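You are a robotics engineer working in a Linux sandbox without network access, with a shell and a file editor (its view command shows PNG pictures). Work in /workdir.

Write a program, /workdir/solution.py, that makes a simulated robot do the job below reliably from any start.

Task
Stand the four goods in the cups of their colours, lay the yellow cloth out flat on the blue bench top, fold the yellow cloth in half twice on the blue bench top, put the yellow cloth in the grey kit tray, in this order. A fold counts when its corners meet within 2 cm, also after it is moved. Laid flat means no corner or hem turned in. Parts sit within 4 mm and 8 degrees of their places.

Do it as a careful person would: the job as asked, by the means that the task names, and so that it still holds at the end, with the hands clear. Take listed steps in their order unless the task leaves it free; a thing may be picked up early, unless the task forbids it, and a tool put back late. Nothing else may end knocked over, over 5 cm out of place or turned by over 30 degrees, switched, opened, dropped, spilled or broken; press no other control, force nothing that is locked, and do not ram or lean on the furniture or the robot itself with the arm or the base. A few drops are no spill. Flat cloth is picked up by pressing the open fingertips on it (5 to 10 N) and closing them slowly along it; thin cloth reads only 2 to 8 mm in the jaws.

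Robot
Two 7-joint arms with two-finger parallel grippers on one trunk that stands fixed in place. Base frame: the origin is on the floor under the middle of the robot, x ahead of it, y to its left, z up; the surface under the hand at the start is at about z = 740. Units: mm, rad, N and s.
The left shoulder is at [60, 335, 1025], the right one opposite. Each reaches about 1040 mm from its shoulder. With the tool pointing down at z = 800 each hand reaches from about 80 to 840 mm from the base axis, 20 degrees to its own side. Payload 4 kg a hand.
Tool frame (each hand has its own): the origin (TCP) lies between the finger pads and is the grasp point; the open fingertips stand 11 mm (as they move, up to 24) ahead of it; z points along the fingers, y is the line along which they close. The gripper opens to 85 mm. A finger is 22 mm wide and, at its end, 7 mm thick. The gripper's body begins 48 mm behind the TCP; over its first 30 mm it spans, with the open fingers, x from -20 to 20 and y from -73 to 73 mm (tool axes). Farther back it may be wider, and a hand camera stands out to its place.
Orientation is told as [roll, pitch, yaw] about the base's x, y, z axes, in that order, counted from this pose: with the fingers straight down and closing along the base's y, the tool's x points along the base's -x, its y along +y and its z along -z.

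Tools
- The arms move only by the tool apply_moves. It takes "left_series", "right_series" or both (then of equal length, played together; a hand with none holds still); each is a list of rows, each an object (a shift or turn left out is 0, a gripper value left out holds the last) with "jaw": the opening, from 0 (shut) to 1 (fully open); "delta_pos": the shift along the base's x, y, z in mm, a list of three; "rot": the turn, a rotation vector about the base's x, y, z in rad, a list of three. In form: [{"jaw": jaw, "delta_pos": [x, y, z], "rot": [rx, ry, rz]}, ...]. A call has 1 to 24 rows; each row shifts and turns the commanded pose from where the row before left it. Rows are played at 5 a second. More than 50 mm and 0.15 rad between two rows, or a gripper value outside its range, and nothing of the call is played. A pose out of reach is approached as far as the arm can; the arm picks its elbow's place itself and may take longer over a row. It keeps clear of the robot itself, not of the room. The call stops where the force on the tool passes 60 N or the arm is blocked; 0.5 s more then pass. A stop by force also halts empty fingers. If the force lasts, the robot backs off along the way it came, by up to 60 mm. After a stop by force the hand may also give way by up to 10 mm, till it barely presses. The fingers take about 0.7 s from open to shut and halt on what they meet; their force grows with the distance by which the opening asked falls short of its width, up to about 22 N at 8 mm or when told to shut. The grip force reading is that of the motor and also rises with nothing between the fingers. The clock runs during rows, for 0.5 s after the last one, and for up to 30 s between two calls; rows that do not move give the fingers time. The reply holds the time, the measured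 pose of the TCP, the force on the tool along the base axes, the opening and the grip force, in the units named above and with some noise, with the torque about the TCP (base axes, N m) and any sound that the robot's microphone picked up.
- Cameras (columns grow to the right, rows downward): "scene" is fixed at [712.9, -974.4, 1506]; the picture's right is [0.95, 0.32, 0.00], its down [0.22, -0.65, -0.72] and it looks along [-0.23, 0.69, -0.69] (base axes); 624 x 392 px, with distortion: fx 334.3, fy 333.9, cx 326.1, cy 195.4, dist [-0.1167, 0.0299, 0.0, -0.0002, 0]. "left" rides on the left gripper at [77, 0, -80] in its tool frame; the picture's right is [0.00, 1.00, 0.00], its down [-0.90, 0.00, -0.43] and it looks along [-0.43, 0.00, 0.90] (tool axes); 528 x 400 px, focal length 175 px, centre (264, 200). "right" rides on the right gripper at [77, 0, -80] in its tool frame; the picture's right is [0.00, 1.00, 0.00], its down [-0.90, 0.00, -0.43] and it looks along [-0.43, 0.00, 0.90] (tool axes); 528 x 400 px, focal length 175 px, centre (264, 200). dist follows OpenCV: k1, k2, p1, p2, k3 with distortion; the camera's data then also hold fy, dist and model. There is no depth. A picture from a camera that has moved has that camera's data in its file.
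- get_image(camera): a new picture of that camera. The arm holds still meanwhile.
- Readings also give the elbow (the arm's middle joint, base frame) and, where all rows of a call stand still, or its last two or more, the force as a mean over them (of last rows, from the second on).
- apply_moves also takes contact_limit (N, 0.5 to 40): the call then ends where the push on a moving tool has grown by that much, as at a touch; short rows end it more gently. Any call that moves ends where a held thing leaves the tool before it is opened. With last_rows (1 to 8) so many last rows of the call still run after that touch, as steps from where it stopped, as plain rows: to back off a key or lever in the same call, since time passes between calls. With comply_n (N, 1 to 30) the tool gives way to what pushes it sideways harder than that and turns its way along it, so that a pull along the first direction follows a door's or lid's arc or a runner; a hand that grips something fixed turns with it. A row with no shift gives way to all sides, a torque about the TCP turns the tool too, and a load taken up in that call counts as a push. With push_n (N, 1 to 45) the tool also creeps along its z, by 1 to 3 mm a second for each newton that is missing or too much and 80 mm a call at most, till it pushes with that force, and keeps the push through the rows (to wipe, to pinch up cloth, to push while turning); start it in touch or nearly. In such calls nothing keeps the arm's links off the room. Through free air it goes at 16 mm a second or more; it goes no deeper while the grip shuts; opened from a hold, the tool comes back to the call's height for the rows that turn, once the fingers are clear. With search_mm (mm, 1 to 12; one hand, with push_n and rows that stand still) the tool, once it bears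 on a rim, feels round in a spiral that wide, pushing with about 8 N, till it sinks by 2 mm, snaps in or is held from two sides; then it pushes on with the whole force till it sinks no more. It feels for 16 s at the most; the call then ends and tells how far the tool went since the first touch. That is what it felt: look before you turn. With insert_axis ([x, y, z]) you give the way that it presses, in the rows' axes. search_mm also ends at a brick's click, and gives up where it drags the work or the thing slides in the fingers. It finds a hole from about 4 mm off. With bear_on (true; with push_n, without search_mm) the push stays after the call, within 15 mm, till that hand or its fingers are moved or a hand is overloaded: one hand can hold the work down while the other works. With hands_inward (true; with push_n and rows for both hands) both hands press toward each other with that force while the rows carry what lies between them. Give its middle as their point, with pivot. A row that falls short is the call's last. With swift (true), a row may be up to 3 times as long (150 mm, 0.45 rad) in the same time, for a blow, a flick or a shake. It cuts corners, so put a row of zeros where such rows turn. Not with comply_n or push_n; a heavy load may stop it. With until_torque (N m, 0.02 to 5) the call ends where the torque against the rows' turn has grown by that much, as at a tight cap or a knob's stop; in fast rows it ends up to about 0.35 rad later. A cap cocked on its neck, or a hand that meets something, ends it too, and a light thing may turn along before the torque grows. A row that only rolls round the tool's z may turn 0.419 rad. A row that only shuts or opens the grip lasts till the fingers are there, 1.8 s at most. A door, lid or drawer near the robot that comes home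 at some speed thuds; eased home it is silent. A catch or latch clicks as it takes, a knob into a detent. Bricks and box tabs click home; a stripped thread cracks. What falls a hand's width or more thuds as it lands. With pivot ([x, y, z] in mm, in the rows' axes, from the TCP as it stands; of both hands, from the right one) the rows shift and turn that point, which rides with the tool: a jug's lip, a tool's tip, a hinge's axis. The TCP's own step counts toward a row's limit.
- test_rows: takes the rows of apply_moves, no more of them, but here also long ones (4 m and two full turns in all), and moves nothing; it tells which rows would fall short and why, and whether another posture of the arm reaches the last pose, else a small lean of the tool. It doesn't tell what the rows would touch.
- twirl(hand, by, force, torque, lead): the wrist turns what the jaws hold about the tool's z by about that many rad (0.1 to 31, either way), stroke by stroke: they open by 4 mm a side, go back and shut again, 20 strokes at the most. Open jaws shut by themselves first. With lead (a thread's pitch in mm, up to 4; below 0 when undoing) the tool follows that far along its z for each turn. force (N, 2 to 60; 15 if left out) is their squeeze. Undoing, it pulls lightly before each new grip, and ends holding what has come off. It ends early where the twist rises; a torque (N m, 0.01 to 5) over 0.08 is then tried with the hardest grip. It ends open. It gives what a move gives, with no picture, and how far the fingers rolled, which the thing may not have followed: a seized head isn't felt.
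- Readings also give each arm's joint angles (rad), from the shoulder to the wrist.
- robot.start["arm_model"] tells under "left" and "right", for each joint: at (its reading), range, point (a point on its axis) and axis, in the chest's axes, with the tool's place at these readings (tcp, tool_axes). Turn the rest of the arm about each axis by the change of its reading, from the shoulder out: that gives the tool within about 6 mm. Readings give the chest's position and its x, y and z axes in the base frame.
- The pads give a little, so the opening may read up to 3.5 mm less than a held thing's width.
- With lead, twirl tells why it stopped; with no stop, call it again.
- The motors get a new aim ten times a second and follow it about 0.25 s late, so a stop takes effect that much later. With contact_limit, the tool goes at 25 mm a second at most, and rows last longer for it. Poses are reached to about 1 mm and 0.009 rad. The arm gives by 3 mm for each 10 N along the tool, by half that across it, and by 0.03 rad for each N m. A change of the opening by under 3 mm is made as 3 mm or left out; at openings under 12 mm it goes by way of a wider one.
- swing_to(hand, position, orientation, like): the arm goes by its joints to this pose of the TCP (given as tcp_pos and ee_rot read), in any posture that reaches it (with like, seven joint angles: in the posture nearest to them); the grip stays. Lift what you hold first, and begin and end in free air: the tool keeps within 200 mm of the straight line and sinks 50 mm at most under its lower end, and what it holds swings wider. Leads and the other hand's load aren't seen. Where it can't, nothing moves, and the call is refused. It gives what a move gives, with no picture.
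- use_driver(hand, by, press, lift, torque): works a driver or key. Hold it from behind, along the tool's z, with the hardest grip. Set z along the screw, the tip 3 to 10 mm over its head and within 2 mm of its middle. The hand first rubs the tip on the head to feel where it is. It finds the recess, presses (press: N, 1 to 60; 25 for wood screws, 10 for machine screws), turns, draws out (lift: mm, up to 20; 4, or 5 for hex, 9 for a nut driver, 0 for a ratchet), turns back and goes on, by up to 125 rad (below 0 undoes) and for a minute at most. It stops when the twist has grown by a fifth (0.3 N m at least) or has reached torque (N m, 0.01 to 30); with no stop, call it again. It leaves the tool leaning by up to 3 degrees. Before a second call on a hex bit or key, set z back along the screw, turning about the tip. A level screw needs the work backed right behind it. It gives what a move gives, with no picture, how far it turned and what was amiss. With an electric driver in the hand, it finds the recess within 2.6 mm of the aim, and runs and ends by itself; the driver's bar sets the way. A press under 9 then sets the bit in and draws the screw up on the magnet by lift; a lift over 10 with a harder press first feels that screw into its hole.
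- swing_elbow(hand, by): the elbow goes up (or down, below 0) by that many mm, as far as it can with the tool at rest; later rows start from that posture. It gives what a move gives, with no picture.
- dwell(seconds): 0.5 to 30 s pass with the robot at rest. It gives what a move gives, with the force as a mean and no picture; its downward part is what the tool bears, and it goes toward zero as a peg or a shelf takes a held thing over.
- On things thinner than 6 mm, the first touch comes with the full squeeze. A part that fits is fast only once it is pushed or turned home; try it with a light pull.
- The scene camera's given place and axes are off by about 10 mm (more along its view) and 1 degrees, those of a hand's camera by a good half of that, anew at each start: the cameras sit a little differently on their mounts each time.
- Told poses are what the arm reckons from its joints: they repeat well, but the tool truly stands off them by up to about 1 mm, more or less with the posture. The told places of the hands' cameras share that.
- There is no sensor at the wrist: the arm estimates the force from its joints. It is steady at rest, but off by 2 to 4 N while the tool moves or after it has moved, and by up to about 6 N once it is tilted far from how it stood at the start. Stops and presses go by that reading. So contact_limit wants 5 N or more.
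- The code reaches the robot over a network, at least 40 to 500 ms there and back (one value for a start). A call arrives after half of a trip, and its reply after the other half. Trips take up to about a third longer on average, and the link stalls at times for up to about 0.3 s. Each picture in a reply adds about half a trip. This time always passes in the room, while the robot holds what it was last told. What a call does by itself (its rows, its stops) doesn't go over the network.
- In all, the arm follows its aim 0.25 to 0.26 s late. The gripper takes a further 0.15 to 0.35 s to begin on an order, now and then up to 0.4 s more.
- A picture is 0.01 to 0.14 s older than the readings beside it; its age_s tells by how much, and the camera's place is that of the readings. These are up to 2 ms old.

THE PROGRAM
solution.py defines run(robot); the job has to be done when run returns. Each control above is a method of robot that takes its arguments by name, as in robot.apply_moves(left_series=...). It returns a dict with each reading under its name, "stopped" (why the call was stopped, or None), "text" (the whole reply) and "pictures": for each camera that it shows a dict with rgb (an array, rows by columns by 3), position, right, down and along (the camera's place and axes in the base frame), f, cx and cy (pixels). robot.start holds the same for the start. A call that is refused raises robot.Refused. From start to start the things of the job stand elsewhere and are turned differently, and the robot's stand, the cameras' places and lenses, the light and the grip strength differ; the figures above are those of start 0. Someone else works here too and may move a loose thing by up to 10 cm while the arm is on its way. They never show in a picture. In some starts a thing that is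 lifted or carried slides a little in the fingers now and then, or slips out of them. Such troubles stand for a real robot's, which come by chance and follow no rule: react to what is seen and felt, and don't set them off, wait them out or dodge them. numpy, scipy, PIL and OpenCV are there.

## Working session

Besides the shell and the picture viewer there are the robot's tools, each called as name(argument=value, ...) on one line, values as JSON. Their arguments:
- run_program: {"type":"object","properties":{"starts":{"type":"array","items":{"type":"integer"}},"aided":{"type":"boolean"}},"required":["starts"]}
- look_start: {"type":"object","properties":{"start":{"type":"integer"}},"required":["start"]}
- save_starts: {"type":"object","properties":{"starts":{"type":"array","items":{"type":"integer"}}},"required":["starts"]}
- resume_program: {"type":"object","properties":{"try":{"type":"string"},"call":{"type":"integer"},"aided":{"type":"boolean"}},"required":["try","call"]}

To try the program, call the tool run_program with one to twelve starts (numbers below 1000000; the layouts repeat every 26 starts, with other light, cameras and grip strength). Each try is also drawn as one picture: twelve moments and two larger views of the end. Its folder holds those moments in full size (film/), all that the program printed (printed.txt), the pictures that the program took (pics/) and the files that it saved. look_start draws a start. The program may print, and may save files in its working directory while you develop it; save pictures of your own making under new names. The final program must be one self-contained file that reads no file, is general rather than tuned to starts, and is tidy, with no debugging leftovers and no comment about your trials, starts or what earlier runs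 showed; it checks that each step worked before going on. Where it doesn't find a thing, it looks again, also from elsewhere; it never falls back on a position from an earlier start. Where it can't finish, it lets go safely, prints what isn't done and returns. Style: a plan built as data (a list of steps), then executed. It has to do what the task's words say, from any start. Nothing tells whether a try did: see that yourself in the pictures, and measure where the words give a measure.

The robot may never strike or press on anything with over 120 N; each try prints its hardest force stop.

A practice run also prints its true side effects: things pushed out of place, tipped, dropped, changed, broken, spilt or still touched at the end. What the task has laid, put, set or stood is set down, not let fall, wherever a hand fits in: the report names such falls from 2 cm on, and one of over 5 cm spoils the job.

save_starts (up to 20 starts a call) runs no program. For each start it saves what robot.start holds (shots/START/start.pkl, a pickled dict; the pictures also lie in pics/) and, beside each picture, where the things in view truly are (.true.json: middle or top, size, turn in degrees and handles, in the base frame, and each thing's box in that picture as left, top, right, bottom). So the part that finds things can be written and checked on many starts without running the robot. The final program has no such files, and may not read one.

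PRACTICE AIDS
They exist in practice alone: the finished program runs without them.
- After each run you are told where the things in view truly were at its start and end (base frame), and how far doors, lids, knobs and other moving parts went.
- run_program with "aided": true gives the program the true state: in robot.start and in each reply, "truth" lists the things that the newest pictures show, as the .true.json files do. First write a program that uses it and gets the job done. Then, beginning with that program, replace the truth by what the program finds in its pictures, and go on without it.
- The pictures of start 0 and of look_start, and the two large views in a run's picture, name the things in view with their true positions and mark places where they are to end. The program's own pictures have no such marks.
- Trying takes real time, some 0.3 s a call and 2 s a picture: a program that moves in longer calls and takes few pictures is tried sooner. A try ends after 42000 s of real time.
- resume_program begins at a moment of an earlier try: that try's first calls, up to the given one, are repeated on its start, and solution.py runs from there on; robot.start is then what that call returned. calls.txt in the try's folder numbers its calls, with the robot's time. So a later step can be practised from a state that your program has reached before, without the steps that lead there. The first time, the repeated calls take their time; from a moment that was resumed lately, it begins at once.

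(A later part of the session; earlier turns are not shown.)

```bash
cd /workdir; cat src/76_fold.py src/90_plan.py
```

```text
# ---------------------------------------------------------------- folding the cloth and stowing it

def plan_fold(job, grips, width, swing, allowance):
    """The lift by grips at both ends of the new crease, or None if the arms cannot make it. The half that comes
    to lie below has the longer way round the bend at the fingers, and gets the allowance for it."""
    length = (CLOTH - grips[0].opening) / 2 + 15
    hold, lay, comfort = best_hold(job, grips, lambda hold: plan_drags(job, hold.span, width, length, (15,), (swing,)))
    debug("comfort", comfort)
    shift = allowance / 2 * across(along(hold.heading))
    hold = Hold({hand: grip._replace(xy=grip.xy + shift) for hand, grip in hold.grips.items()})
    return Lift("fold", hold, lay) if comfort >= 0 else None


def plan_first_fold(job):
    """Swung round at the end, the cloth lies right for both hands at the next fold."""
    sides = np.roll(job.cloth.frame, -1, 0) - job.cloth.frame
    grips = side_grips(job.cloth, int(abs(sides[0, 1]) > abs(sides[1, 1])), 0.5, 12.0, min(VAR["w1"] + 20 * job.missed_folds, 78.0))
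    return next(filter(None, (plan_fold(job, grips, CLOTH, swing, VAR["allow1"]) for swing in (VAR["swing"], 0.0))), None)


def plan_second_fold(job):
    """At the open side the fingertips stand level and well inside the edges, so that they hold both layers;
    the hand at the first crease leans out of the way."""
    grips = []
    for way, inset, splay, delay in ((-job.crease, 25.0, 0.0, VAR["lead"]), (job.crease, 17.0, 0.33, 0)):
        point, inward = job.cloth.side_point(job.cloth.side_toward(way))
        grips.append(Grip(point + inset * inward, heading(inward), VAR["w2"], splay=splay, delay=delay))
    return plan_fold(job, grips, CLOTH / 2, 0.0, VAR["allow2"])


def has_size(outline, length, width):
    sides = np.sort(outline.sides)
    debug("size?", outline.spread, outline.sides, outline.corner_gaps, outline.raggedness)
    return np.abs(sides - [width, width, length, length]).max() < 25


def fold(job, lift, push, flop, length, width):
    """Lift the cloth so that it hangs in two equal halves, lay it down like that, and check its new size.
    The fingers leave a ridge along the crease, unless they flop it over as they open."""
    if not lift:
        raise Trouble("the cloth lies out of reach")
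    _, hold, lay = lift
    debug_hold(hold, lay)
    if not pinch(job, hold, push):
        job.missed_folds += 1
        raise Trouble("the fingers missed the cloth")
    # The fingertips slide a little as they press; any pull between them would draw the inner layer out.
    hold = Hold({hand: grip._replace(xy=job.arms.tip(hand)[:2]) for hand, grip in hold.grips.items()})
    hold.slack = VAR["slack"] * (push > LIGHT_PUSH)
    hang_and_lay(job, hold, lay)
    open_hands(job, {hand: 28 * flop * lay.direction for hand in HANDS}, 50.0 if flop else 30.0)
    job.go({hand: Pose(job.arms.pos(hand) + at(SIDE[hand] * 50 * along(lay.heading), 50.0)) for hand in HANDS})
    job.cloth_place, job.crease = lay.end - 55 * lay.direction, lay.direction
    look_at_cloth(job, "folded")
    if not has_size(job.cloth, length, width):
        raise Trouble("the fold is uneven")


def fold_once(job):
    fold(job, plan_first_fold(job), LIGHT_PUSH, True, CLOTH, CLOTH / 2)


def fold_again(job):
    lift = plan_second_fold(job)
    if not lift:
        place = np.array([min(job.bench.near + 240, 600), job.cloth.middle[1]])
        slide_cloth(job, place, np.array([0.0, np.copysign(1.0, job.crease[1])]))
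        lift = plan_second_fold(job)
    fold(job, lift, VAR["push2"], False, CLOTH / 2, CLOTH / 2 - 12)


def slide_cloth(job, goal, facing_way):
    """Press the open fingertips on the folded cloth, in a line with its crease, and slide it, as it is,
    until its middle is at the goal and its crease faces this way."""
    outline = job.cloth
    angle = wrap(heading(facing_way) - heading(job.crease))
    options = [[reaching(hand, at(xy, BENCH_Z + 7), heading(job.crease) + flip + by, JAW_MAX, level=True)
                for xy, by in ((outline.middle, 0), (goal, angle))] + [hand] for hand in HANDS for flip in (0, np.pi)]
    first, last, hand = max(options, key=lambda option: min(
        roll_room(option[2], option[:2]), 3 * clearance(job, option[:2]), 60 + 10 * SIDE[option[2]]) - 400 * sum(map(slant, option[:2])))
    approach(job, {hand: first})
    job.go({hand: Pose(), "rows": 3}, push_n=5.0)
    job.go({hand: Pose(last.pos + job.arms.pos(hand) - first.pos, last.rot), "step": 15}, push_n=5.0)
    job.go({hand: Pose(job.arms.pos(hand) + 60 * UP)})
    job.cloth_place = goal
    look_at_cloth(job, "turned")
    job.crease = job.cloth.side_point(job.cloth.side_toward(-along(heading(job.crease) + 0.8 * angle)))[1]


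def stow_cloth(job):
    """Slide the folded cloth beside the tray, take it by the ridge along its crease and draw it over the wall into the bay."""
    job.go({"left": PARKED["left"]})
    find_tray(job)
    bay, entry = job.tray.point(CLOTH_BAY, 0), along(job.tray.yaw - np.pi / 2)
    ahead, left = job.tray.local(job.cloth.middle)
    if left < 200 and ahead < -TRAY_HALF[0]:
        slide_cloth(job, job.tray.point(min(ahead, -260.0), 250), job.crease)
    for _ in range(3):
        if job.crease @ entry < 0.99 or norm(job.cloth.middle - bay + 250 * entry) > 25:
            slide_cloth(job, bay - 250 * entry, entry)
    stow_moves(job, bay, entry)


def stow_moves(job, bay, entry):
    tail, ahead = job.cloth.side_point(job.cloth.side_toward(-entry))
    flat, opening = VAR["flat"], VAR["open"]
    hold = Hold({CARRIER: Grip(tail + (flat + opening / 2) * ahead, heading(ahead) + np.pi / 2, opening, -opening / 2 * ahead)})
    debug_hold(hold, Lay([Stop(bay, 0, 0)], entry, False), "stow")
    if not pinch(job, hold, VAR["stow"]):
        raise Trouble("the fingers missed the cloth")
    debug_look(job, hold, "pinched")
    end, high = flat - CLOTH / 4 + 6, VAR["high"]
    way = [(hold.middle + 12 * entry, 18, 15)]
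    way += [(bay + ahead * entry, height, step) for ahead, height, step in ((-135, high, 20), (-75, high, 20), (end - 15, 24, 20), (end, 15, 10))]
    job.go(*({CARRIER: reaching(CARRIER, at(xy, BENCH_Z + height), job.tray.yaw), "step": step} for xy, height, step in way), {})
    debug_look(job, hold, "towed")
    open_hands(job, {CARRIER: 17 * entry}, 30.0)
    job.cloth, whole = trace_cloth(job.look_from(CARRIER, viewpoint(CARRIER, bay, 930.0, facing(CARRIER, bay, 0.5))), TRAY_FLOOR_Z + 5)
    debug_tell(job, "stowed", job.cloth)
    if not job.cloth or job.tray.distance(job.cloth.points).max() > 0:
        raise Trouble("the cloth is not all in the tray")
    job.cloth_place = job.cloth.middle
    if not has_size(job.cloth, CLOTH / 2, CLOTH / 2):
        raise Trouble("the folds have shifted")
# ---------------------------------------------------------------- the plan

def stand_clear(job):
    """Check that the goods still stand in their cups, and take the hands away."""
    check_cups(job)
    if len(job.seated) < len(GOODS):
        stand_goods(job)
    job.shift(PARKED)


# After trouble in a step, the hands let go by its release, and the plan goes on so many steps back.
Step = namedtuple("Step", "title action release back tries")

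PLAN = [
    Step("find the bench and the tray", get_bearings, Job.unwind, back=0, tries=2),
    Step("stand the four goods in their cups", stand_goods, free_carrier, back=0, tries=3),
    Step("lay the cloth out flat", spread_cloth, free_hands, back=0, tries=2),
    Step("fold the cloth in half", fold_once, free_hands, back=1, tries=5),
    Step("fold the cloth in half again", fold_again, free_hands, back=2, tries=4),
    Step("put the cloth in the tray", stow_cloth, free_hands, back=3, tries=3),
    Step("check the tray and stand clear", stand_clear, free_carrier, back=0, tries=2),
]


def run(robot):
    job, index, failures = Job(robot), 0, [0] * len(PLAN)
    while index < len(PLAN):
        step = PLAN[index]
        try:
            step.action(job)
            note(f"Done: {step.title}.")
            index += 1
        except Trouble as trouble:
            note(f"Could not {step.title}: {trouble}.")
            with contextlib.suppress(Trouble):
                step.release(job)
            failures[index] += 1
            if failures[index] == step.tries:
                with contextlib.suppress(Trouble):
                    job.shift(PARKED)
                note("Not done: " + "; ".join(step.title for step in PLAN[index:]) + ".")
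                return
            index -= step.back
```

```bash
cd /workdir; cat src/72_cloth_hands.py
```

```text
# ---------------------------------------------------------------- handling the cloth

# The fingers close across the yaw, from the opening, while the hand shifts by the level vector draw.
# The hand leans away from the other one by the splay, and begins to close after so many rows of delay.
Grip = namedtuple("Grip", "xy yaw opening draw splay delay", defaults=(np.zeros(2), 0.0, 0))
# A place on the hands' way: the middle between them, their height, the heading from the right hand to the left one,
# and how many mm a row they go there.
Stop = namedtuple("Stop", "middle height heading step", defaults=(25,))


class Lay(namedtuple("Lay", "stops direction over_edge")):
    """The way on which hanging cloth is laid down, the direction in which it is pulled at the end,
    and whether it is drawn over the bench's edge."""

    @property
    def end(self):
        return self.stops[-1].middle

    @property
    def heading(self):
        return self.stops[-1].heading


STAND_FRONT = 160.0                  # the robot's own stand reaches this far ahead
LIGHT_PUSH, FIRM_PUSH = 7.0, 20.0    # newtons: the first takes the top layer alone, the second those below it too

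PARKED = {"left": Pose(np.array([470.0, 360.0, 950.0]), tool(np.pi), JAW_MAX),
          "right": Pose(np.array([460.0, -450.0, 950.0]), tool(-2.6), JAW_MAX)}
RETREAT = {"left": np.array([-170.0, 10.0, 50.0]), "right": np.array([-100.0, -260.0, 30.0])}


def reaching(hand, tip, yaw, jaw=0.0, splay=np.zeros(2), level=False):
    """The pose with the fingertips at tip, leant from or toward the shoulder as far as the arm requires;
    if level, only in the way that keeps both fingertips at one height."""
    outward = unit((tip - SHOULDER[hand])[:2]) if posture(hand, tip, FINGERS_DOWN).span > 450 else along(np.pi)
    if level:
        outward = along(yaw) * np.copysign(1.0, along(yaw) @ outward)
    poses = []
    for lean in np.arange(0.0, 0.6 if level else 1.2, 0.04):
        rot = tool(yaw, 0.0, splay + lean * outward)
        pose = Pose(tip - rot[:, 2] * fingertip(jaw), rot, jaw)
        arm = posture(hand, pose.pos, rot)
        slack = min(714 - arm.span, arm.span - 290, 200 * (1.88 - arm.bend), 200 * (arm.bend - 0.33))
        if slack > 0:
            return pose
        poses.append((slack - 20 * lean, pose))
    return max(poses, key=lambda option: option[0])[1]


def slant(pose):
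    return float(np.arccos(np.clip(-pose.rot[2, 2], -1, 1)))


def overhead(xy, distance):
    """A pose from which the left hand's camera sees what lies round xy, clear of its own fingers."""
    outward = xy - SHOULDER["left"][:2]
    xy = xy + max(380 - norm(outward), 0) * unit(outward)
    for lean in np.arange(0.0, 0.7, 0.05):
        rot = tool(np.pi, 0.0, lean * unit(outward))
        pose = Pose(at(xy, BENCH_Z) - rot @ np.array([77 - 0.1 * distance, 0, distance - 80]), rot, JAW_MAX)
        if ease("left", pose.pos, rot) > 0:
            break
    return pose


def look_at_cloth(job, label="seen"):
    """Find the whole outline of the cloth, first where it is expected and then along the bench."""
    job.unwind()
    bench, xy, outline = job.bench, job.cloth_place, None
    places = [np.array([(bench.near + bench.far) / 2 - 60, bench.left - y]) for y in (300, 550, 750)]
    for distance in (420, 460, 500, 500, 500, 500):
        xy = np.clip(xy, [300, -200], [720, bench.left - 200])
        job.shift(with_parked({"left": overhead(xy, distance)}))
        outline, whole = trace_cloth(job.look("left"))
        if whole or not outline and not places:
            break
        xy = outline.middle if outline else places.pop(0)
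    if not outline:
        raise Trouble("the cloth was not found")
    job.cloth, job.cloth_place = outline, outline.middle
    debug_tell(job, label, job.cloth)


def cloth_room(job, points):
    """How far points lie inside the part of the bench where the hands can work on the cloth."""
    cups = np.array([job.tray.cup(colour) for colour in CUPS])
    to_cups = np.linalg.norm(points[..., None, :] - cups, axis=-1).min(-1)
    return np.min([(job.bench.margins(points) - [20, 60, 12, 130]).min(-1), job.tray.distance(points) - 40, to_cups - 95], 0)


def clearance(job, poses):
    """How far the hands in these poses stay from the tray, the goods and the walls, less a margin."""
    points = job.obstacles()
    return min(min(hand_gap(pose, points[np.linalg.norm(points - pose.pos, axis=1) < 220]), job.wall_gap(pose) - 10) - 8
               for pose in poses)


def plan_landings(job, angles, span, width, length, travels, signs=(1, -1), wish=None):
    """Lays with these headings that have room on the bench, those that are easiest to reach first. They pull the
    cloth along while lowering it, at first so gently that the bench draws its lower edge back. The function wish
    adds costs for the places where they might end."""
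    bench = job.bench
    ends = np.stack(np.meshgrid(np.arange(max(bench.near, 255), bench.far, 10.0), np.arange(-200, 420, 10.0)), -1).reshape(-1, 2)
    border = np.array([(a, b) for a in np.linspace(0, 1, 6) for b in np.linspace(-0.5, 0.5, 5) if a in (0, 1) or abs(b) == 0.5])
    options = []
    for angle, sign, travel in itertools.product(angles, signs, travels):
        line, direction = along(angle), sign * across(along(angle))
        # The cloth's lower edge first touches the bench some way after the start.
        swept = ends[:, None] + (15 - border[:, :1] * (0.9 * travel + 15)) * direction + border[:, 1:] * width * line
        cost = 4 * np.maximum(-cloth_room(job, swept).min(1), 0) + 0.6 * (max(travels) - travel) + 100 * abs(angle - angles[0])
        for hand, (back, most) in itertools.product(HANDS, ((0, 690), (0.8 * travel, 760), (travel, 820))):
            tips = ends - back * direction + SIDE[hand] * span / 2 * line
            distance = np.linalg.norm(tips - SHOULDER[hand][:2], axis=1)
            cost += (0.5 * np.maximum(distance - most, 0) + 0.03 * distance) * (1 if span else 0.3)
            cost += 0.5 * np.maximum(400 - distance, 0) + 2 * np.maximum(260 - tips[:, 0], 0)
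            cost += 4 * np.maximum(138 - bench.margins(tips)[:, 1], 0)
        if wish:
            cost += wish(ends, direction)
        knee = 0.7 * length
        bend = min(1.15 * knee, 0.62 * travel)
        way = [(travel, length + 15, 40), (bend, knee, 25), ((bend + 25) / 2, knee / 2 + 14, 25), (25, 25, 25), (0, 11, 15)]
        stops = [Stop(ends[cost.argmin()] - back * direction, height, angle, step) for back, height, step in way]
        options.append((cost.min(), Lay(stops, direction, False)))
    return [lay for _, lay in sorted(options, key=lambda option: option[0])]


def plan_drags(job, span, width, length, margins, swings=(0.0,)):
    """Lays that lower the cloth in front of the bench and draw it up over the edge, which keeps it taut all the way,
    until it lies a margin inside. Then the left hand swings on round the right one."""
    near, lays = job.bench.near, []
    drop = near - min(50.0, (near - STAND_FRONT) / 2)
    swept = np.array([(x, y) for x in np.linspace(near + 20, near + length + 30, 10) for y in (-width / 2, width / 2)])
    lanes = [y for y in np.arange(0.0, 400, 10) if cloth_room(job, swept + [0, y]).min() > -10]
    for y, margin, swing in itertools.product(lanes[:7:6], margins, swings):
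        way = [(drop, length + 15, 40), (drop, length - 50, 25), (near - 5, 30, 30), (near + length + margin - 15, 16, 20)]
        stops = [Stop(np.array([x, y]), height, np.pi / 2, step) for x, height, step in way]
        pivot = stops[-1].middle + [15, -span / 2]
        stops += [Stop(pivot + span / 2 * along(angle), 11, angle, 20) for angle in np.pi / 2 - np.arange(0, swing + 0.01, 0.2)]
        lays.append(Lay(stops, -across(along(stops[-1].heading)), True))
    return lays


class Hold:
    """Grips for one hand or both, and the poses in which the hands carry the cloth by them."""

    def __init__(self, grips):
        self.grips, self.slack = grips, 0.0
        tips = {hand: grip.xy + grip.draw for hand, grip in grips.items()}
        line = tips["left"] - tips["right"] if len(grips) == 2 else np.zeros(2)
        self.middle, self.span = np.mean(list(tips.values()), 0), norm(line)
        self.heading = np.pi / 2 + wrap(heading(line) - np.pi / 2)

    def poses(self, stop, wider=0.0):
        reach = (self.span + self.slack + wider) / 2 * along(stop.heading)
        return {hand: reaching(hand, at(stop.middle + SIDE[hand] * reach, BENCH_Z + stop.height),
                               grip.yaw + stop.heading - self.heading, 0.0,
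                               -SIDE[hand] * grip.splay * along(stop.heading), level=stop.height < 28)
                for hand, grip in self.grips.items()}

    def leg(self, stop, wider=0.0):
        return {**self.poses(stop, wider), "step": stop.step}

    def open_poses(self, height):
        return {hand: reaching(hand, at(grip.xy, BENCH_Z + height), grip.yaw, grip.opening,
                               -SIDE[hand] * grip.splay * along(self.heading), level=True)
                for hand, grip in self.grips.items()}

    def comfort(self, job, lay):
        """How well the arms can take these grips and make the lay with them; below 0 they cannot."""
        first, taken = lay.stops[0], self.open_poses(5)
        aloft = [self.poses(Stop((self.middle + first.middle) / 2, 150, (self.heading + first.heading) / 2)),
                 self.poses(first._replace(height=200))]
        low = [self.poses(stop) for stop in lay.stops if stop.height <= 30]
        comforts = [ease(hand, pose.pos, pose.rot) for poses in [taken] + low for hand, pose in poses.items()]
        comforts += [3 * clearance(job, poses.values()) for poses in (taken, aloft[1], low[0], low[-1])]
        comforts += [roll_room(hand, [poses[hand] for poses in [taken] + aloft + low]) for hand in self.grips]
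        if len(self.grips) == 2:
            others = [hovering(taken), self.poses(Stop(self.middle, 60, self.heading))]
            comforts += [2 * arm_gap(poses) for poses in [taken, low[0], low[-1]] + aloft + others]
        return min(comforts) + 0.02 * np.minimum(comforts, 150).mean()


def best_hold(job, grips, lays_for):
    """Share two grips out to the hands, or give one to the left, and turn each hand the way that suits it best.
    Returns the hold, the first of its lays that the arms can make, and their comfort."""
    options = []
    for order in itertools.permutations(grips):
        hold = Hold(dict(zip(HANDS, order)))
        if abs(hold.heading - np.pi / 2) > 1.9:
            continue
        turned = [Hold({hand: grip._replace(yaw=grip.yaw + flip) for hand, grip, flip in zip(HANDS, order, flips)})
                  for flips in itertools.product((0, np.pi), repeat=len(grips))]
        for lay in lays_for(hold)[:8]:
            options.append(max(((each, lay, each.comfort(job, lay)) for each in turned), key=lambda option: option[2]))
            if options[-1][2] > 0:
                break
    return max(options, key=lambda option: (option[2] > 0 and option[1].over_edge, option[2]))


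def holding(job):
    return [hand for hand in HANDS if 0.7 < job.arms.opening(hand) < 18]


def hovering(poses):
    """The poses raised over the goods, with the hands a little farther apart."""
    return {hand: pose._replace(pos=pose.pos + [0, 30 * SIDE[hand] * (len(poses) - 1), 145]) for hand, pose in poses.items()}


def with_parked(poses):
    """These poses, and for a hand that has none a place out of the other's way."""
    if arm_gap({**PARKED, **poses}) > 70:
        return {**PARKED, **poses}
    return {**{hand: pose._replace(pos=pose.pos + RETREAT[hand]) for hand, pose in PARKED.items()}, **poses}


def approach(job, poses):
    """Bring the hands from above to just over these poses, and park a hand that has none."""
    job.shift({**with_parked(poses), **hovering(poses)})
    job.go({hand: pose._replace(pos=pose.pos + 40 * UP) for hand, pose in poses.items()},
           {**{hand: pose._replace(pos=pose.pos + 11 * np.sin(slant(pose)) * UP) for hand, pose in poses.items()}, "step": 15})


def pinch(job, hold, push=LIGHT_PUSH):
    """Press the open fingertips on the cloth and close them along it. Returns whether all grips took;
    if not, the hands let go."""
    arms, grips = job.arms, hold.grips
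    approach(job, hold.open_poses(5 + (TRAY_FLOOR_Z - BENCH_Z) * (job.tray.distance(hold.middle) < 0)))
    rows = int(np.ceil(max(grip.opening for grip in grips.values()) / 13))
    shares = [{hand: np.clip((row - grip.delay) / rows, 0, 1) for hand, grip in grips.items()}
              for row in range(rows + 3 + max(grip.delay for grip in grips.values()))]
    if push > LIGHT_PUSH:
        job.go({**{hand: Pose() for hand in grips}, "rows": 2}, push_n=push)
    if arms.move(*({hand: Pose(arms.pos(hand) + share[hand] * at(grip.draw, 0.0), None, (1 - share[hand]) * grip.opening)
                    for hand, grip in grips.items()} for share in shares), push_n=push):
        arms.move({**{hand: Pose(jaw=0.0) for hand in grips}, "rows": 4}, push_n=push)
    debug("pinched", [arms.opening(hand) for hand in grips], [round(arms.tip(hand)[2]) for hand in grips])
    if set(holding(job)) == set(grips):
        return True
    open_hands(job, {hand: -at(grip.draw, 0.0)[:2] for hand, grip in grips.items()}, 50.0)
    return False


def hang_and_lay(job, hold, lay):
    """Lift the cloth until it hangs free, and lay it down."""
    first = lay.stops[0]
    legs = [hold.leg(Stop(hold.middle, 27, hold.heading), -hold.slack)]
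    for share in np.linspace(0, 1, 5)[1:]:
        stop = Stop(hold.middle + share ** 2 * (first.middle - hold.middle), 50 + (first.height - 50) * min(1.5 * share, 1),
                    hold.heading + share * (first.heading - hold.heading), first.step)
        legs.append(hold.leg(stop, (share - 1) * hold.slack))
    job.overhang = lay.over_edge
    for part in (legs + [{"rows": 4}], map(hold.leg, lay.stops[1:])):
        job.go(*part)
        debug_look(job, hold, "hanging")
        if set(holding(job)) != set(hold.grips):
            raise Trouble("the cloth slipped out of the fingers")
    job.overhang = False


def open_hands(job, shifts, opening):
    """Open the fingers while the hands shift by their level vectors, and lift them off."""
    here = {hand: job.arms.pos(hand) for hand in shifts}
    legs = [{hand: Pose(here[hand] + share * at(shift, 0.0), None, share * opening) for hand, shift in shifts.items()}
            for share in (1 / 3, 2 / 3, 1, 1)]
    job.go(*legs, {**{hand: Pose(here[hand] + at(1.3 * shift, 70.0)) for hand, shift in shifts.items()}, "step": 24})


def free_hands(job):
    """Set down whatever cloth the hands still hold, where the bench is clear, and open them."""
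    hands = holding(job)
    empty = [hand for hand in HANDS if hand not in hands]
    if empty:
        job.arms.move({hand: Pose(jaw=45.0) for hand in empty}, {}, {hand: job.rise(hand)[hand] for hand in empty})
    if hands:
        job.arms.move({"left": Pose(), **{hand: PARKED[hand] for hand in empty}})
        hold = Hold({hand: Grip(job.arms.tip(hand)[:2], yaw_of(job.arms.rot(hand)), 0.0, splay=0.15) for hand in hands})
        height = max(job.arms.tip(hands[0])[2] - BENCH_Z, 250.0 * job.overhang)
        if height > 70:
            lay = plan_landings(job, [np.pi / 2], 200, 300, height, [300], [1])[0]
            job.arms.move(*(hold.leg(stop._replace(heading=hold.heading)) for stop in [Stop(hold.middle, height, 0.0)] + lay.stops))
        open_hands(job, {hand: np.zeros(2) for hand in hands}, 45.0)
    job.overhang = False
    job.unwind()
```

```bash
cd /workdir; cat src/70_cloth_seen.py src/74_spread.py
```

```text
# ---------------------------------------------------------------- the cloth's outline

CLOTH = 315.0    # side of the square cloth
SPACING = 2.0    # between the points of an outline


def cross(a, b):
    return a[..., 0] * b[..., 1] - a[..., 1] * b[..., 0]


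class Outline:
    """The cloth's silhouette on a level surface, as evenly spaced points that run anticlockwise."""

    def __init__(self, points):
        points = gaussian_filter1d(points, 0.8, axis=0, mode="wrap")
        area = cross(points, np.roll(points, -1, 0)).sum() / 2
        loop = np.r_[points, points[:1]][::int(np.sign(area))]
        run = np.r_[0, np.cumsum(np.linalg.norm(np.diff(loop, axis=0), axis=1))]
        self.points = np.stack([np.interp(np.arange(0, run[-1], SPACING), run, loop[:, k]) for k in (0, 1)], 1)
        self.area = abs(float(area))
        moments = cv2.moments(self.points.astype(np.float32))
        self.middle = np.array([moments["m10"], moments["m01"]]) / moments["m00"]

    @property
    def spread(self):
        """The share of the cloth's full area that it covers."""
        return self.area / CLOTH ** 2

    def angles(self, arm):
        """The inner angle at every point, between the points that far before and after it."""
        steps = int(arm / SPACING)
        before, after = (np.roll(self.points, shift, 0) - self.points for shift in (steps, -steps))
        return np.arctan2(cross(after, before), (after * before).sum(1)) % (2 * np.pi)

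    @cached_property
    def corners(self):
        """Indices of the points where the outline bends sharply outward."""
        angles = (self.angles(10.0) + self.angles(24.0) + self.angles(44.0)) / 3
        return np.flatnonzero((angles == minimum_filter1d(angles, 17, mode="wrap")) & (angles < 2.5))

    def between(self, first, last):
        """The points from one index on to another."""
        return self.points[(first + np.arange((last - first) % len(self.points) + 1)) % len(self.points)]

    def depth(self, xy):
        """How far a point lies inside the outline."""
        return cv2.pointPolygonTest(self.points.astype(np.float32), tuple(map(float, xy)), True)

    @cached_property
    def frame(self):
        """The four corners, anticlockwise, of the quadrilateral whose sides fit the outline best."""
        corners = cv2.boxPoints(cv2.minAreaRect(self.points.astype(np.float32))).astype(float)
        corners = corners[::int(np.sign(cross(corners[1] - corners[0], corners[2] - corners[1])))]
        for _ in range(3):
            sides = np.roll(corners, -1, 0) - corners
            offsets = self.points[:, None] - corners
            nearest = np.abs(cross(sides, offsets) / np.linalg.norm(sides, axis=1)).argmin(1)
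            shares = (offsets * sides).sum(2) / (sides ** 2).sum(1)
            lines = []
            for k in range(4):
                points = self.points[(nearest == k) & (np.abs(shares[:, k] - 0.5) < 0.42)]
                points = points if len(points) > 5 else corners[[k, (k + 1) % 4]]
                lines.append(cv2.fitLine(points.astype(np.float32), cv2.DIST_L1, 0, 0.01, 0.01).reshape(2, 2))
            if any(abs(cross(lines[k - 1][0], lines[k][0])) < 0.5 for k in range(4)):
                break
            corners = np.array([p + u * cross(q - p, v) / cross(u, v)
                                for (u, p), (v, q) in zip(lines[-1:] + lines, lines)], float)
        return corners

    @property
    def sides(self):
        return np.linalg.norm(np.roll(self.frame, -1, 0) - self.frame, axis=1)

    @property
    def corner_gaps(self):
        """How far the outline stays from each corner of its frame."""
        return np.linalg.norm(self.points[:, None] - self.frame, axis=2).min(0)

    def corner_toward(self, way):
        """The index of the frame's corner that lies farthest in a direction."""
        return int(np.argmax(self.frame @ way))

    def side_toward(self, way):
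        """The index of the frame's side, and of its first corner, that faces a direction."""
        return int(np.argmax(cross(way, np.roll(self.frame, -1, 0) - self.frame)))

    def side_point(self, k, share=0.5):
        """The place on the outline at a share of the way along the frame's side k, and the inward direction there."""
        a, b, c, d = np.roll(self.frame, -k, 0)
        point = a + share * (b - a)
        inward = unit(d + share * (c - d) - point)
        offsets = self.points - point
        close = (np.abs(cross(offsets, inward)) < 30) & (offsets @ inward < 60)
        return point + inward * (np.median(offsets[close] @ inward) if close.any() else 0.0), inward

    @property
    def raggedness(self):
        """The greatest distance from the outline to its frame."""
        frame = self.frame.astype(np.float32)
        return max(abs(cv2.pointPolygonTest(frame, tuple(point), True)) for point in self.points)


def trace_cloth(view, level=BENCH_Z + 2):
    """The outline of the largest yellow patch in a picture (or None), and whether all of it shows."""
    count, labels, stats, _ = cv2.connectedComponentsWithStats(cv2.morphologyEx(view.mask("yellow"), cv2.MORPH_CLOSE, disc(1)))
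    if count < 2 or stats[1:, cv2.CC_STAT_AREA].max() < 300:
        return None, False
    patch = (labels == 1 + stats[1:, cv2.CC_STAT_AREA].argmax()).astype(np.uint8)
    pixels, normals = view.outline(patch)
    if len(pixels) < 30:
        return None, False
    beyond = pixels + 4 * normals
    fingers = (sample(view.hsv[..., 1], beyond) < 0.2) & (beyond[:, 1] > 0.55 * view.size[1])
    whole = view.inside(cv2.findNonZero(patch)[:, 0], 5).all() and fingers.sum() < 4
    return Outline(view.on_level(pixels, level)), bool(whole)


def bluntness(view, outline, k):
    """How far the cloth's border in a close picture stays from where the edges at the outline's corner k would meet."""
    corner = outline.frame[k]
    points = view.on_level(view.outline(view.mask("yellow"))[0], BENCH_Z + 2)
    points = points[np.linalg.norm(points - corner, axis=1) < 90]
    lines = []
    for j in (1, -1):
        edge = unit(outline.frame[(k + j) % 4] - corner)
        near = points[(np.abs((points - corner) @ edge - 36) < 20) & (np.abs(cross(edge, points - corner)) < 14)]
        if len(near) < 10:
            return max(outline.corner_gaps[k], 12.0)
        lines.append((np.median(cross(edge, near - corner)), edge))
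    offsets, edges = zip(*lines)
    meeting = corner + np.linalg.solve([across(edge) for edge in edges], offsets)
    outward = -unit(edges[0] + edges[1])
    return float(((meeting - points) @ outward).min())
# ---------------------------------------------------------------- spreading the cloth

# One lift and lay: by a "tip" alone, by the two ends of the "length", or by the corners of an "edge";
# a "turn" is a lift by two opposite sides after which the cloth is laid the other side up.
Lift = namedtuple("Lift", "kind hold lay")


def tip_grip(outline, index, opening=48.0):
    """A grip that closes across a tip of the outline."""
    tip = outline.points[index]
    flanks = outline.points[(index + np.r_[-22:-8, 9:23]) % len(outline.points)]
    inward = unit(flanks.mean(0) - tip)
    return Grip(tip + 26 * inward, heading(inward), opening)


def flank_grip(outline, index, partner, opening):
    """A grip on the edge beside a tip, on the side that lies farther from the line to the partner tip."""
    points = outline.points
    flanks = [points[(index + way * np.array([26, 36, 46])) % len(points)][::way] for way in (1, -1)]
    axis = unit(points[partner] - points[index])
    before, place, after = max(flanks, key=lambda flank: abs(cross(axis, flank[1] - points[index])))
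    inward = across(unit(after - before))
    return Grip(place + 12 * inward, heading(inward), opening)


def corner_grip(outline, index, partner, opening):
    """A grip at a corner that closes along the edge toward the partner corner, with the inner finger at rest."""
    if outline.angles(50.0)[index] < 1.2:
        return tip_grip(outline, index)
    corner = outline.points[index]
    edge = unit(outline.points[partner] - corner)
    inward = across(edge) * np.sign(cross(edge, outline.middle - corner))
    xy = corner + edge * (opening / 2 + 5) + 11 * inward
    for _ in range(20):
        inner, outer = (outline.depth(xy + side * opening / 2 * edge) for side in (1, -1))
        if inner < 8:
            xy = xy + 1.5 * inward
        elif outer < 4:
            xy = xy + 1.5 * edge
    return Grip(xy, heading(inward), opening, opening / 2 * edge)


def edge_pairs(outline, last):
    """Pairs of corners, as (cost, first, second), ordered by how much they look like the ends of one of the
    cloth's own edges. What trailed in the last lay hung lowest, so it is a true corner."""
    points, angles = outline.points, outline.angles(30.0)
    ahead = points @ last.lay.direction if last else np.zeros(len(points))
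    ahead = (ahead - ahead.min()) / (200 if outline.spread > 0.92 else 15)
    pairs = []
    for first, second in itertools.permutations(outline.corners, 2):
        chord = points[second] - points[first]
        offsets = cross(outline.between(first, second) - points[first], unit(chord))
        if 210 < norm(chord) < 345 and offsets.max() < 70:
            cost = max(CLOTH - 5 - norm(chord), 3 * (norm(chord) - CLOTH - 8), 0) / 25
            cost += offsets.max() / 12 - offsets.min() / 25 + ahead[[first, second]].min()
            bluntness = np.maximum(np.abs(angles[[first, second]] - np.pi / 2) - 0.2, 0).sum()
            pairs.append((cost + bluntness * (2 if outline.spread > 0.6 else 1), first, second))
    return sorted(pairs)


def lift_by_two(job, kind, grips):
    """The lift by two grips, laid sideways on, or None if the arms cannot make it."""
    def lays_for(hold):
        body = cross(along(hold.heading), job.cloth.middle - hold.middle)
        signs = [np.sign(body) * (1 if kind == "turn" else -1)] if abs(body) > 40 else [1, -1]
        length = 230.0 if kind == "turn" else 295 * min(1.0, 295 / hold.span)
        width, angles = max(hold.span, CLOTH), np.pi / 2 + np.array([0, 0.3, -0.3])
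        may_drag = kind == "edge" and job.cloth.spread > 0.8 and -1 in signs
        drags = plan_drags(job, hold.span, width, 305.0, (60, 35)) if may_drag else []
        return drags + plan_landings(job, angles, hold.span, width, length, [460, 400, 340], signs)

    hold, lay, comfort = best_hold(job, grips, lays_for)
    debug("comfort", comfort)
    return Lift(kind, hold, lay) if comfort > 0 and hold.span > 165 else None


def side_grips(outline, k, share, inset, opening):
    """Grips that close along side k, at a share of its length, and along the opposite side, straight across."""
    return [Grip(point + inset * inward, heading(inward), opening)
            for point, inward in (outline.side_point(k, share), outline.side_point((k + 2) % 4, 1 - share))]


def lift_to_turn(job, way, opening):
    """The lift that turns the cloth over. It leaves a wide flap with the corner that lies in this direction on top."""
    k = job.cloth.corner_toward(way)
    options = sorted([(k, 0.22), ((k - 1) % 4, 0.78)], key=lambda side: abs(job.cloth.side_point(*side)[1][0]))
    return next(filter(None, (lift_by_two(job, "turn", side_grips(job.cloth, *side, 12.0, opening)) for side in options)), None)


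def lift_by_edge(job, last, limit, opening):
    outline = job.cloth
    for cost, first, second in edge_pairs(outline, last)[:4]:
        debug("pair", cost, outline.points[first].round(), outline.points[second].round())
        grips = [corner_grip(outline, first, second, opening), corner_grip(outline, second, first, opening)]
        lift = cost < limit and lift_by_two(job, "edge", grips)
        if lift:
            lift.hold.slack = np.clip(CLOTH - 8 - norm(outline.points[first] - outline.points[second]), 0, 14)
            return lift
    return None


def lift_by_length(job, last, opening):
    """One grip is taken beside the blunter end, so that the two free corners do not come to lie on each other."""
    outline, points = job.cloth, job.cloth.points
    distances = np.linalg.norm(points[:, None] - points, axis=2)
    ends = np.unravel_index(distances.argmax(), distances.shape)
    if distances.max() < 290:
        return None
    if last.kind == "tip":
        sharp, blunt = sorted(ends, key=lambda end: -points[end] @ last.lay.direction)
    else:
        sharp, blunt = sorted(ends, key=lambda end: outline.angles(60.0)[end])
    second = flank_grip(outline, blunt, sharp, opening) if distances.max() > 350 else tip_grip(outline, blunt)
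    return lift_by_two(job, "length", [tip_grip(outline, sharp), second])


def lift_by_tip(job, last, opening, skip):
    """The lift by the tip that trailed last, else by another one, else by a place within the outline,
    leaving out so many that have failed."""
    outline = job.cloth
    merits = np.linalg.norm(outline.points - outline.middle, axis=1) - 12 * outline.angles(24.0)
    if last:
        merits -= outline.points @ last.lay.direction
    tips = sorted({*outline.corners, merits.argmax()}, key=lambda index: -merits[index])
    grips = [tip_grip(outline, index, opening) for index in tips[:4]]
    grips += [Grip((point + outline.middle) / 2, yaw, opening)
              for point in [outline.middle, *outline.points[tips[:4]]] for yaw in job.tray.yaw + np.array([0, np.pi / 2])]
    lays = plan_landings(job, [0.0, -0.5], 0.0, 220, 410.0, [490, 450, 410], [1])
    holds = (best_hold(job, [grip], lambda _: lays) for grip in grips if outline.depth(grip.xy) > 0)
    lifts = list(itertools.islice((Lift("tip", hold, lay) for hold, lay, comfort in holds if comfort > -5), skip + 1))
    if not lifts:
        raise Trouble("the cloth lies out of reach")
    return lifts[skip % len(lifts)]


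def next_lift(job, history, misses, blunt):
    """Choose how to lift the cloth next. Hung from one tip, it shows a true corner; hung by its length, a second
    one next to it; hung by these two, it opens. A narrow grip takes the top layer alone but may miss."""
    spread, last, kinds = job.cloth.spread, (history or [None])[-1], [lift.kind for lift in history]
    opening = (44.0 if spread > 0.85 else 40.0 if spread > 0.56 else 36.0) + 5 * min(misses, 4)
    lift = blunt and lift_to_turn(job, blunt[0], opening)
    if spread > 0.8 or spread > 0.56 and kinds[-6:] != ["edge"] * 6 or kinds[-1:] == ["length"]:
        lift = lift or lift_by_edge(job, last, 9.0, opening)
    elif kinds[-1:] != ["edge"]:
        lift = lift_by_edge(job, last, 1.2, opening)
    # Where the first rounds have not opened the cloth, it is hung from two tips in turn.
    second_tip = kinds.count("tip") > 2 and kinds[-1] == "tip" != kinds[-2]
    if not lift and kinds[-1:] != ["length"] and "tip" in kinds[-3:] and not second_tip:
        lift = lift_by_length(job, last, opening)
    return lift or lift_by_tip(job, last, (40.0 if kinds.count("tip") > 1 else 48.0) + 6 * min(misses, 5), misses // 2)


def spread_cloth(job):
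    """Lift and lay the cloth, each time by better corners, and smooth it until it lies flat and ready to fold."""
    history, misses = [], 0
    for _ in range(40):
        try:
            look_at_cloth(job)
            last = history[-1] if history else None
            blunt = None if last and last.kind == "turn" else smooth_cloth(job, last.lay.direction if last else along(0.0))
            if blunt == [] and plan_first_fold(job):
                return
            lift = next_lift(job, history, misses, blunt)
            debug_hold(lift.hold, lift.lay, lift.kind)
            if not pinch(job, lift.hold):
                misses += 1
                continue
            hang_and_lay(job, lift.hold, lift.lay)
            open_hands(job, {hand: SIDE[hand] * norm(grip.draw) * along(lift.lay.heading)
                             for hand, grip in lift.hold.grips.items()}, 56.0)
            history, misses = history + [lift], 0
            job.cloth_place = lift.lay.end - (205 if lift.kind == "tip" else 140) * lift.lay.direction
        except Trouble as trouble:
            note(f"The cloth needs another try: {trouble}.")
            free_hands(job)
            history, misses = [], misses + 1
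            if misses > 7:
                break
    raise Trouble("the cloth does not lie flat")
```

```bash
cd /workdir; cat src/73_smooth.py; cat exp/dbg.py; cat exp/v7.py
```

```text
# ---------------------------------------------------------------- smoothing the cloth with the fingertips

BLUNT = 5.0    # a corner that ends this far short of a right angle's tip is turned in or pleated


def stroke_poses(hand, way, yaw):
    """Poses of one orientation with the shut fingertips just above the places along a way."""
    rot = max((reaching(hand, at(xy, BENCH_Z), yaw) for xy in way), key=slant).rot
    return [Pose(at(xy, BENCH_Z + 5) - rot[:, 2] * fingertip(0.0), rot, 0.0) for xy in way]


def stroke_options(job, hand, way):
    """The hand's poses along a way at its three best yaws, as (comfort, poses)."""
    options = []
    for twist in np.arange(8) * np.pi / 4:
        poses = stroke_poses(hand, way, heading(way[-1] - way[0]) + twist)
        comfort = min(30.0, 3 * clearance(job, poses), *(ease(hand, pose.pos, pose.rot) for pose in poses))
        options.append((comfort - 6 * abs(np.cos(twist)) - 25 * slant(poses[0]) - 100 * (comfort < 0), poses))
    return sorted(options, key=lambda option: -option[0])[:3]


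def plan_strokes(job, ways):
    """Share two ways out to the hands and turn each hand as suits it best. Returns the comfort and the poses."""
    options = []
    for order in itertools.permutations(ways):
        choices = [stroke_options(job, hand, way) for hand, way in zip(HANDS, order)]
        for (first, left), (second, right) in itertools.product(*choices):
            pairs = [dict(zip(HANDS, poses)) for poses in zip(left, right)]
            gap = min(map(arm_gap, pairs + [hovering(pairs[0]), hovering(pairs[-1])]))
            options.append((first + second + min(gap, 20) - 100 * (gap < 0), {"left": left, "right": right}))
    return max(options, key=lambda option: option[0])


def start_stroke(job, way, push):
    """Touch the cloth at the start of a way with the shut fingertips of the hand that suits it best. Returns that hand
    and its poses along the way at the height of the touch."""
    comfort, hand, poses = max(((comfort - 20 * arm_cost, hand, poses) for arm_cost, hand in enumerate(HANDS)
                                for comfort, poses in stroke_options(job, hand, way)), key=lambda option: option[0])
    if comfort < -50:
        return None, []
    debug_stroke({hand: poses}, push)
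    approach(job, {hand: poses[0]})
    job.go({hand: Pose(), "rows": 3}, push_n=push)
    return hand, [pose._replace(pos=pose.pos + job.arms.pos(hand) - poses[0].pos) for pose in poses]


def end_stroke(job, poses):
    job.go({**{hand: Pose(job.arms.pos(hand) + 40 * UP) for hand in poses}, "step": 20}, hovering(poses))
    look_at_cloth(job)


def tug(job, k):
    """Press a fingertip on the very tip of the cloth's corner k and draw it outward, which opens a pleat behind it."""
    outline = job.cloth
    outward = unit(outline.frame[k] - outline.middle)
    tip = outline.points[np.argmax(outline.points @ outward)]
    hand, poses = start_stroke(job, [tip - 2 * outward, outline.frame[k] + 14 * outward], 4.0)
    if hand:
        job.go({hand: poses[1], "step": 8}, push_n=4.0)
        end_stroke(job, {hand: poses[1]})


def brush(job, k):
    """Sweep a fingertip outward just above the cloth's corner k, which turns a flap on top of it out,
    and press that flat."""
    corner, gap = job.cloth.frame[k], job.cloth.corner_gaps[k]
    hand, poses = start_stroke(job, [corner + depth * unit(job.cloth.middle - corner) for depth in (2 * gap + 28, 12, 2)], 3.0)
    if hand:
        start, end, tip = (Pose(pose.pos + 3 * UP) for pose in poses)
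        job.go({hand: start}, {hand: end, "step": 8})
        job.go({hand: tip, "rows": 4}, push_n=5.0)
        end_stroke(job, {hand: poses[2]})


def corner_spot(outline, k, depth):
    """The place nearest to the frame's corner k that lies this deep inside the outline."""
    corner = outline.frame[k % 4]
    grid = corner + np.stack(np.meshgrid(*[np.arange(-120.0, 121, 3)] * 2), -1).reshape(-1, 2)
    for xy in grid[np.argsort(np.linalg.norm(grid - corner, axis=1))]:
        if outline.depth(xy) >= depth:
            return xy
    return outline.middle


def plan_tow(job, outline, k):
    """Poses for both hands that draw the cloth away by the corners of side k, or None if there is no room for it."""
    first, second = (corner_spot(outline, k + j, 15.0) for j in (0, 1))
    edge = unit(second - first)
    outward = -across(edge)
    wider = np.clip((CLOTH - 35 - norm(second - first)) / 2, 0, 10) * edge
    for distance in (90.0, 65.0, 40.0):
        if cloth_room(job, outline.frame[[k, (k + 1) % 4]] + distance * outward).min() > -12:
            comfort, poses = plan_strokes(job, [[xy, xy + distance / 2 * outward + side * wider, xy + distance * outward + side * wider]
                                               for xy, side in ((first, -1), (second, 1))])
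            if comfort > -50:
                return poses
    return None


def tow(job, k):
    """Press the shut fingertips on the corners of side k and draw the cloth along, which straightens all that trails."""
    arms, poses = job.arms, plan_tow(job, job.cloth, k)
    if not poses:
        return
    debug_stroke(poses)
    approach(job, {hand: path[0] for hand, path in poses.items()})
    job.go({**{hand: Pose() for hand in HANDS}, "rows": 3}, push_n=4.5)
    shifts = {hand: arms.pos(hand) - path[0].pos for hand, path in poses.items()}
    job.go(*({**{hand: Pose(path[k].pos + shifts[hand]) for hand, path in poses.items()}, "step": 12} for k in (1, 2)), push_n=4.5)
    job.cloth_place = job.cloth.middle + (poses["left"][-1].pos - poses["left"][0].pos)[:2]
    end_stroke(job, {hand: path[-1] for hand, path in poses.items()})


def is_square(outline):
    """Whether the outline is the cloth's whole square, with no hem turned in."""
    debug("square?", outline.spread, outline.sides, outline.corner_gaps, outline.raggedness)
    return outline.spread > 0.97 and outline.sides.min() > CLOTH - 11 and outline.raggedness < 5 + 0.7 * outline.corner_gaps.max()


def is_sharp(job, k):
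    """Whether the cloth's corner k lies out to its tip; unless it plainly does not, look at it closely."""
    if job.cloth.corner_gaps[k] > 14:
        return False
    xy = np.minimum(job.cloth.frame[k], [job.bench.far - 100, job.bench.left - 170])
    job.shift(with_parked({"left": overhead(xy, 240)}))
    gap = bluntness(job.look("left"), job.cloth, k)
    debug_corner(job, k, gap)
    return gap < BLUNT


def open_corner(job, way):
    """Work on the corner that lies in a direction until it is sharp. Returns whether it is."""
    for remedy in (tug, brush, tug, None):
        k = job.cloth.corner_toward(way)
        if is_sharp(job, k):
            return True
        if not remedy or job.cloth.corner_gaps[k] > 36:
            return False
        remedy(job, k)


def smooth_cloth(job, direction):
    """Tow the cloth against the direction of its lay, to the sides and forward while that may help, and open its
    corners. Returns the directions of the corners that stay turned in, or None if it needs another lay anyway."""
    for _ in range(2):
        for way, least in zip((-direction, across(direction), -across(direction), direction), (0.72, 0.85, 0.88, 0.9)):
            if is_square(job.cloth) or job.cloth.spread < least:
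                break
            k = job.cloth.side_toward(way)
            if job.cloth.corner_gaps[[k, (k + 1) % 4]].max() < 26:
                tow(job, k)
        if job.cloth.spread < 0.91 or job.cloth.corner_gaps.max() > 36:
            return None
        blunt = [way for way in job.cloth.frame - job.cloth.middle if not open_corner(job, way)]
        if blunt or is_square(job.cloth):
            return blunt
    return None
# ======== dev helpers for the cloth stage
import os
_LIMIT = 1800
VAR = dict(w1=38.0, w2=58.0, lead=2, allow1=4.0, allow2=6.0, swing=0.0, slack=-1.0, push2=20.0, stow=7.0, flat=124.0, open=52.0, high=50.0)
def truth(job):
    for e in _LOG[::-1]:
        for t in e[1].get('truth') or []:
            if 'own_corners' in t: return t
def debug_tell(job, label, outline=None):
    t = truth(job)
    if not t: note(label, 'call', len(_LOG) - 1); return
    c = np.array(t['own_corners'])
    d = [norm(c[k] - c[(k + 1) % 4]) for k in range(4)] + [norm(c[0] - c[2]), norm(c[1] - c[3])]
    note(label, 'call', len(_LOG) - 1, c.astype(int).tolist(), np.round(d).astype(int).tolist(), 'open', t['lies_open'], 'top', t['top_z'])
def debug_look(job, hold, label):
    pass
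def debug_corner(job, k, gap):
    note('corner', len(_LOG) - 1, k, gap)
def debug_hold(hold, lay, kind='fold'):
    note('hold', len(_LOG) - 1, {h: [*np.round(g.xy, 1).tolist(), round(float(g.yaw), 2), g.opening] for h, g in hold.grips.items()}, 'span', hold.span, 'lay', lay.end, lay.direction, round(norm(lay.end - lay.stops[0].middle)), kind, 'slack', hold.slack, 'drag' if lay.over_edge else 'land')
def debug_stroke(poses, push=0):
    note('stroke', [[(p.pos + p.rot[:, 2] * fingertip(0.0))[:2].round().astype(int).tolist() for p in path] for path in poses.values()], 'comfort', 0, [round(slant(p[0]), 2) for p in poses.values()])
def soft_goods(job):
    try: stand_goods(job)
    except Trouble as t: note('goods failed', t); free_carrier(job)
PLAN[1] = PLAN[1]._replace(action=soft_goods)
# endless: drags; close pictures for developing the checks
def close_top(job):
    xy = np.array(truth(job)['own_corners'])[:, :2].mean(0)
    job.shift(with_parked({'left': overhead(np.minimum(xy, [job.bench.far - 100, 999]), 200)})); job.look('left'); note('pic top', len(_LOG) - 1)
_sm = stow_moves
def stow_moves(job, bay, entry):
    close_top(job); _sm(job, bay, entry)
def debug_look(job, hold, label):
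    debug_tell(job, label)
_count = [0]
def pick(job):
    n = int(abs(job.robot.start['left_tcp_pos'][0]) * 10) + _count[0]; _count[0] += 1
    VAR.update(push2=[20.0, 14.0][n % 2]); note('var', dict(VAR))
def again(job): raise Trouble('again')
PLAN[2:] = [Step('pick', pick, free_hands, 0, 9)] + [s._replace(tries=20) for s in PLAN[2:6]] + [Step('again', again, lambda job: None, 5, 99)]
_LIMIT = 1400
```

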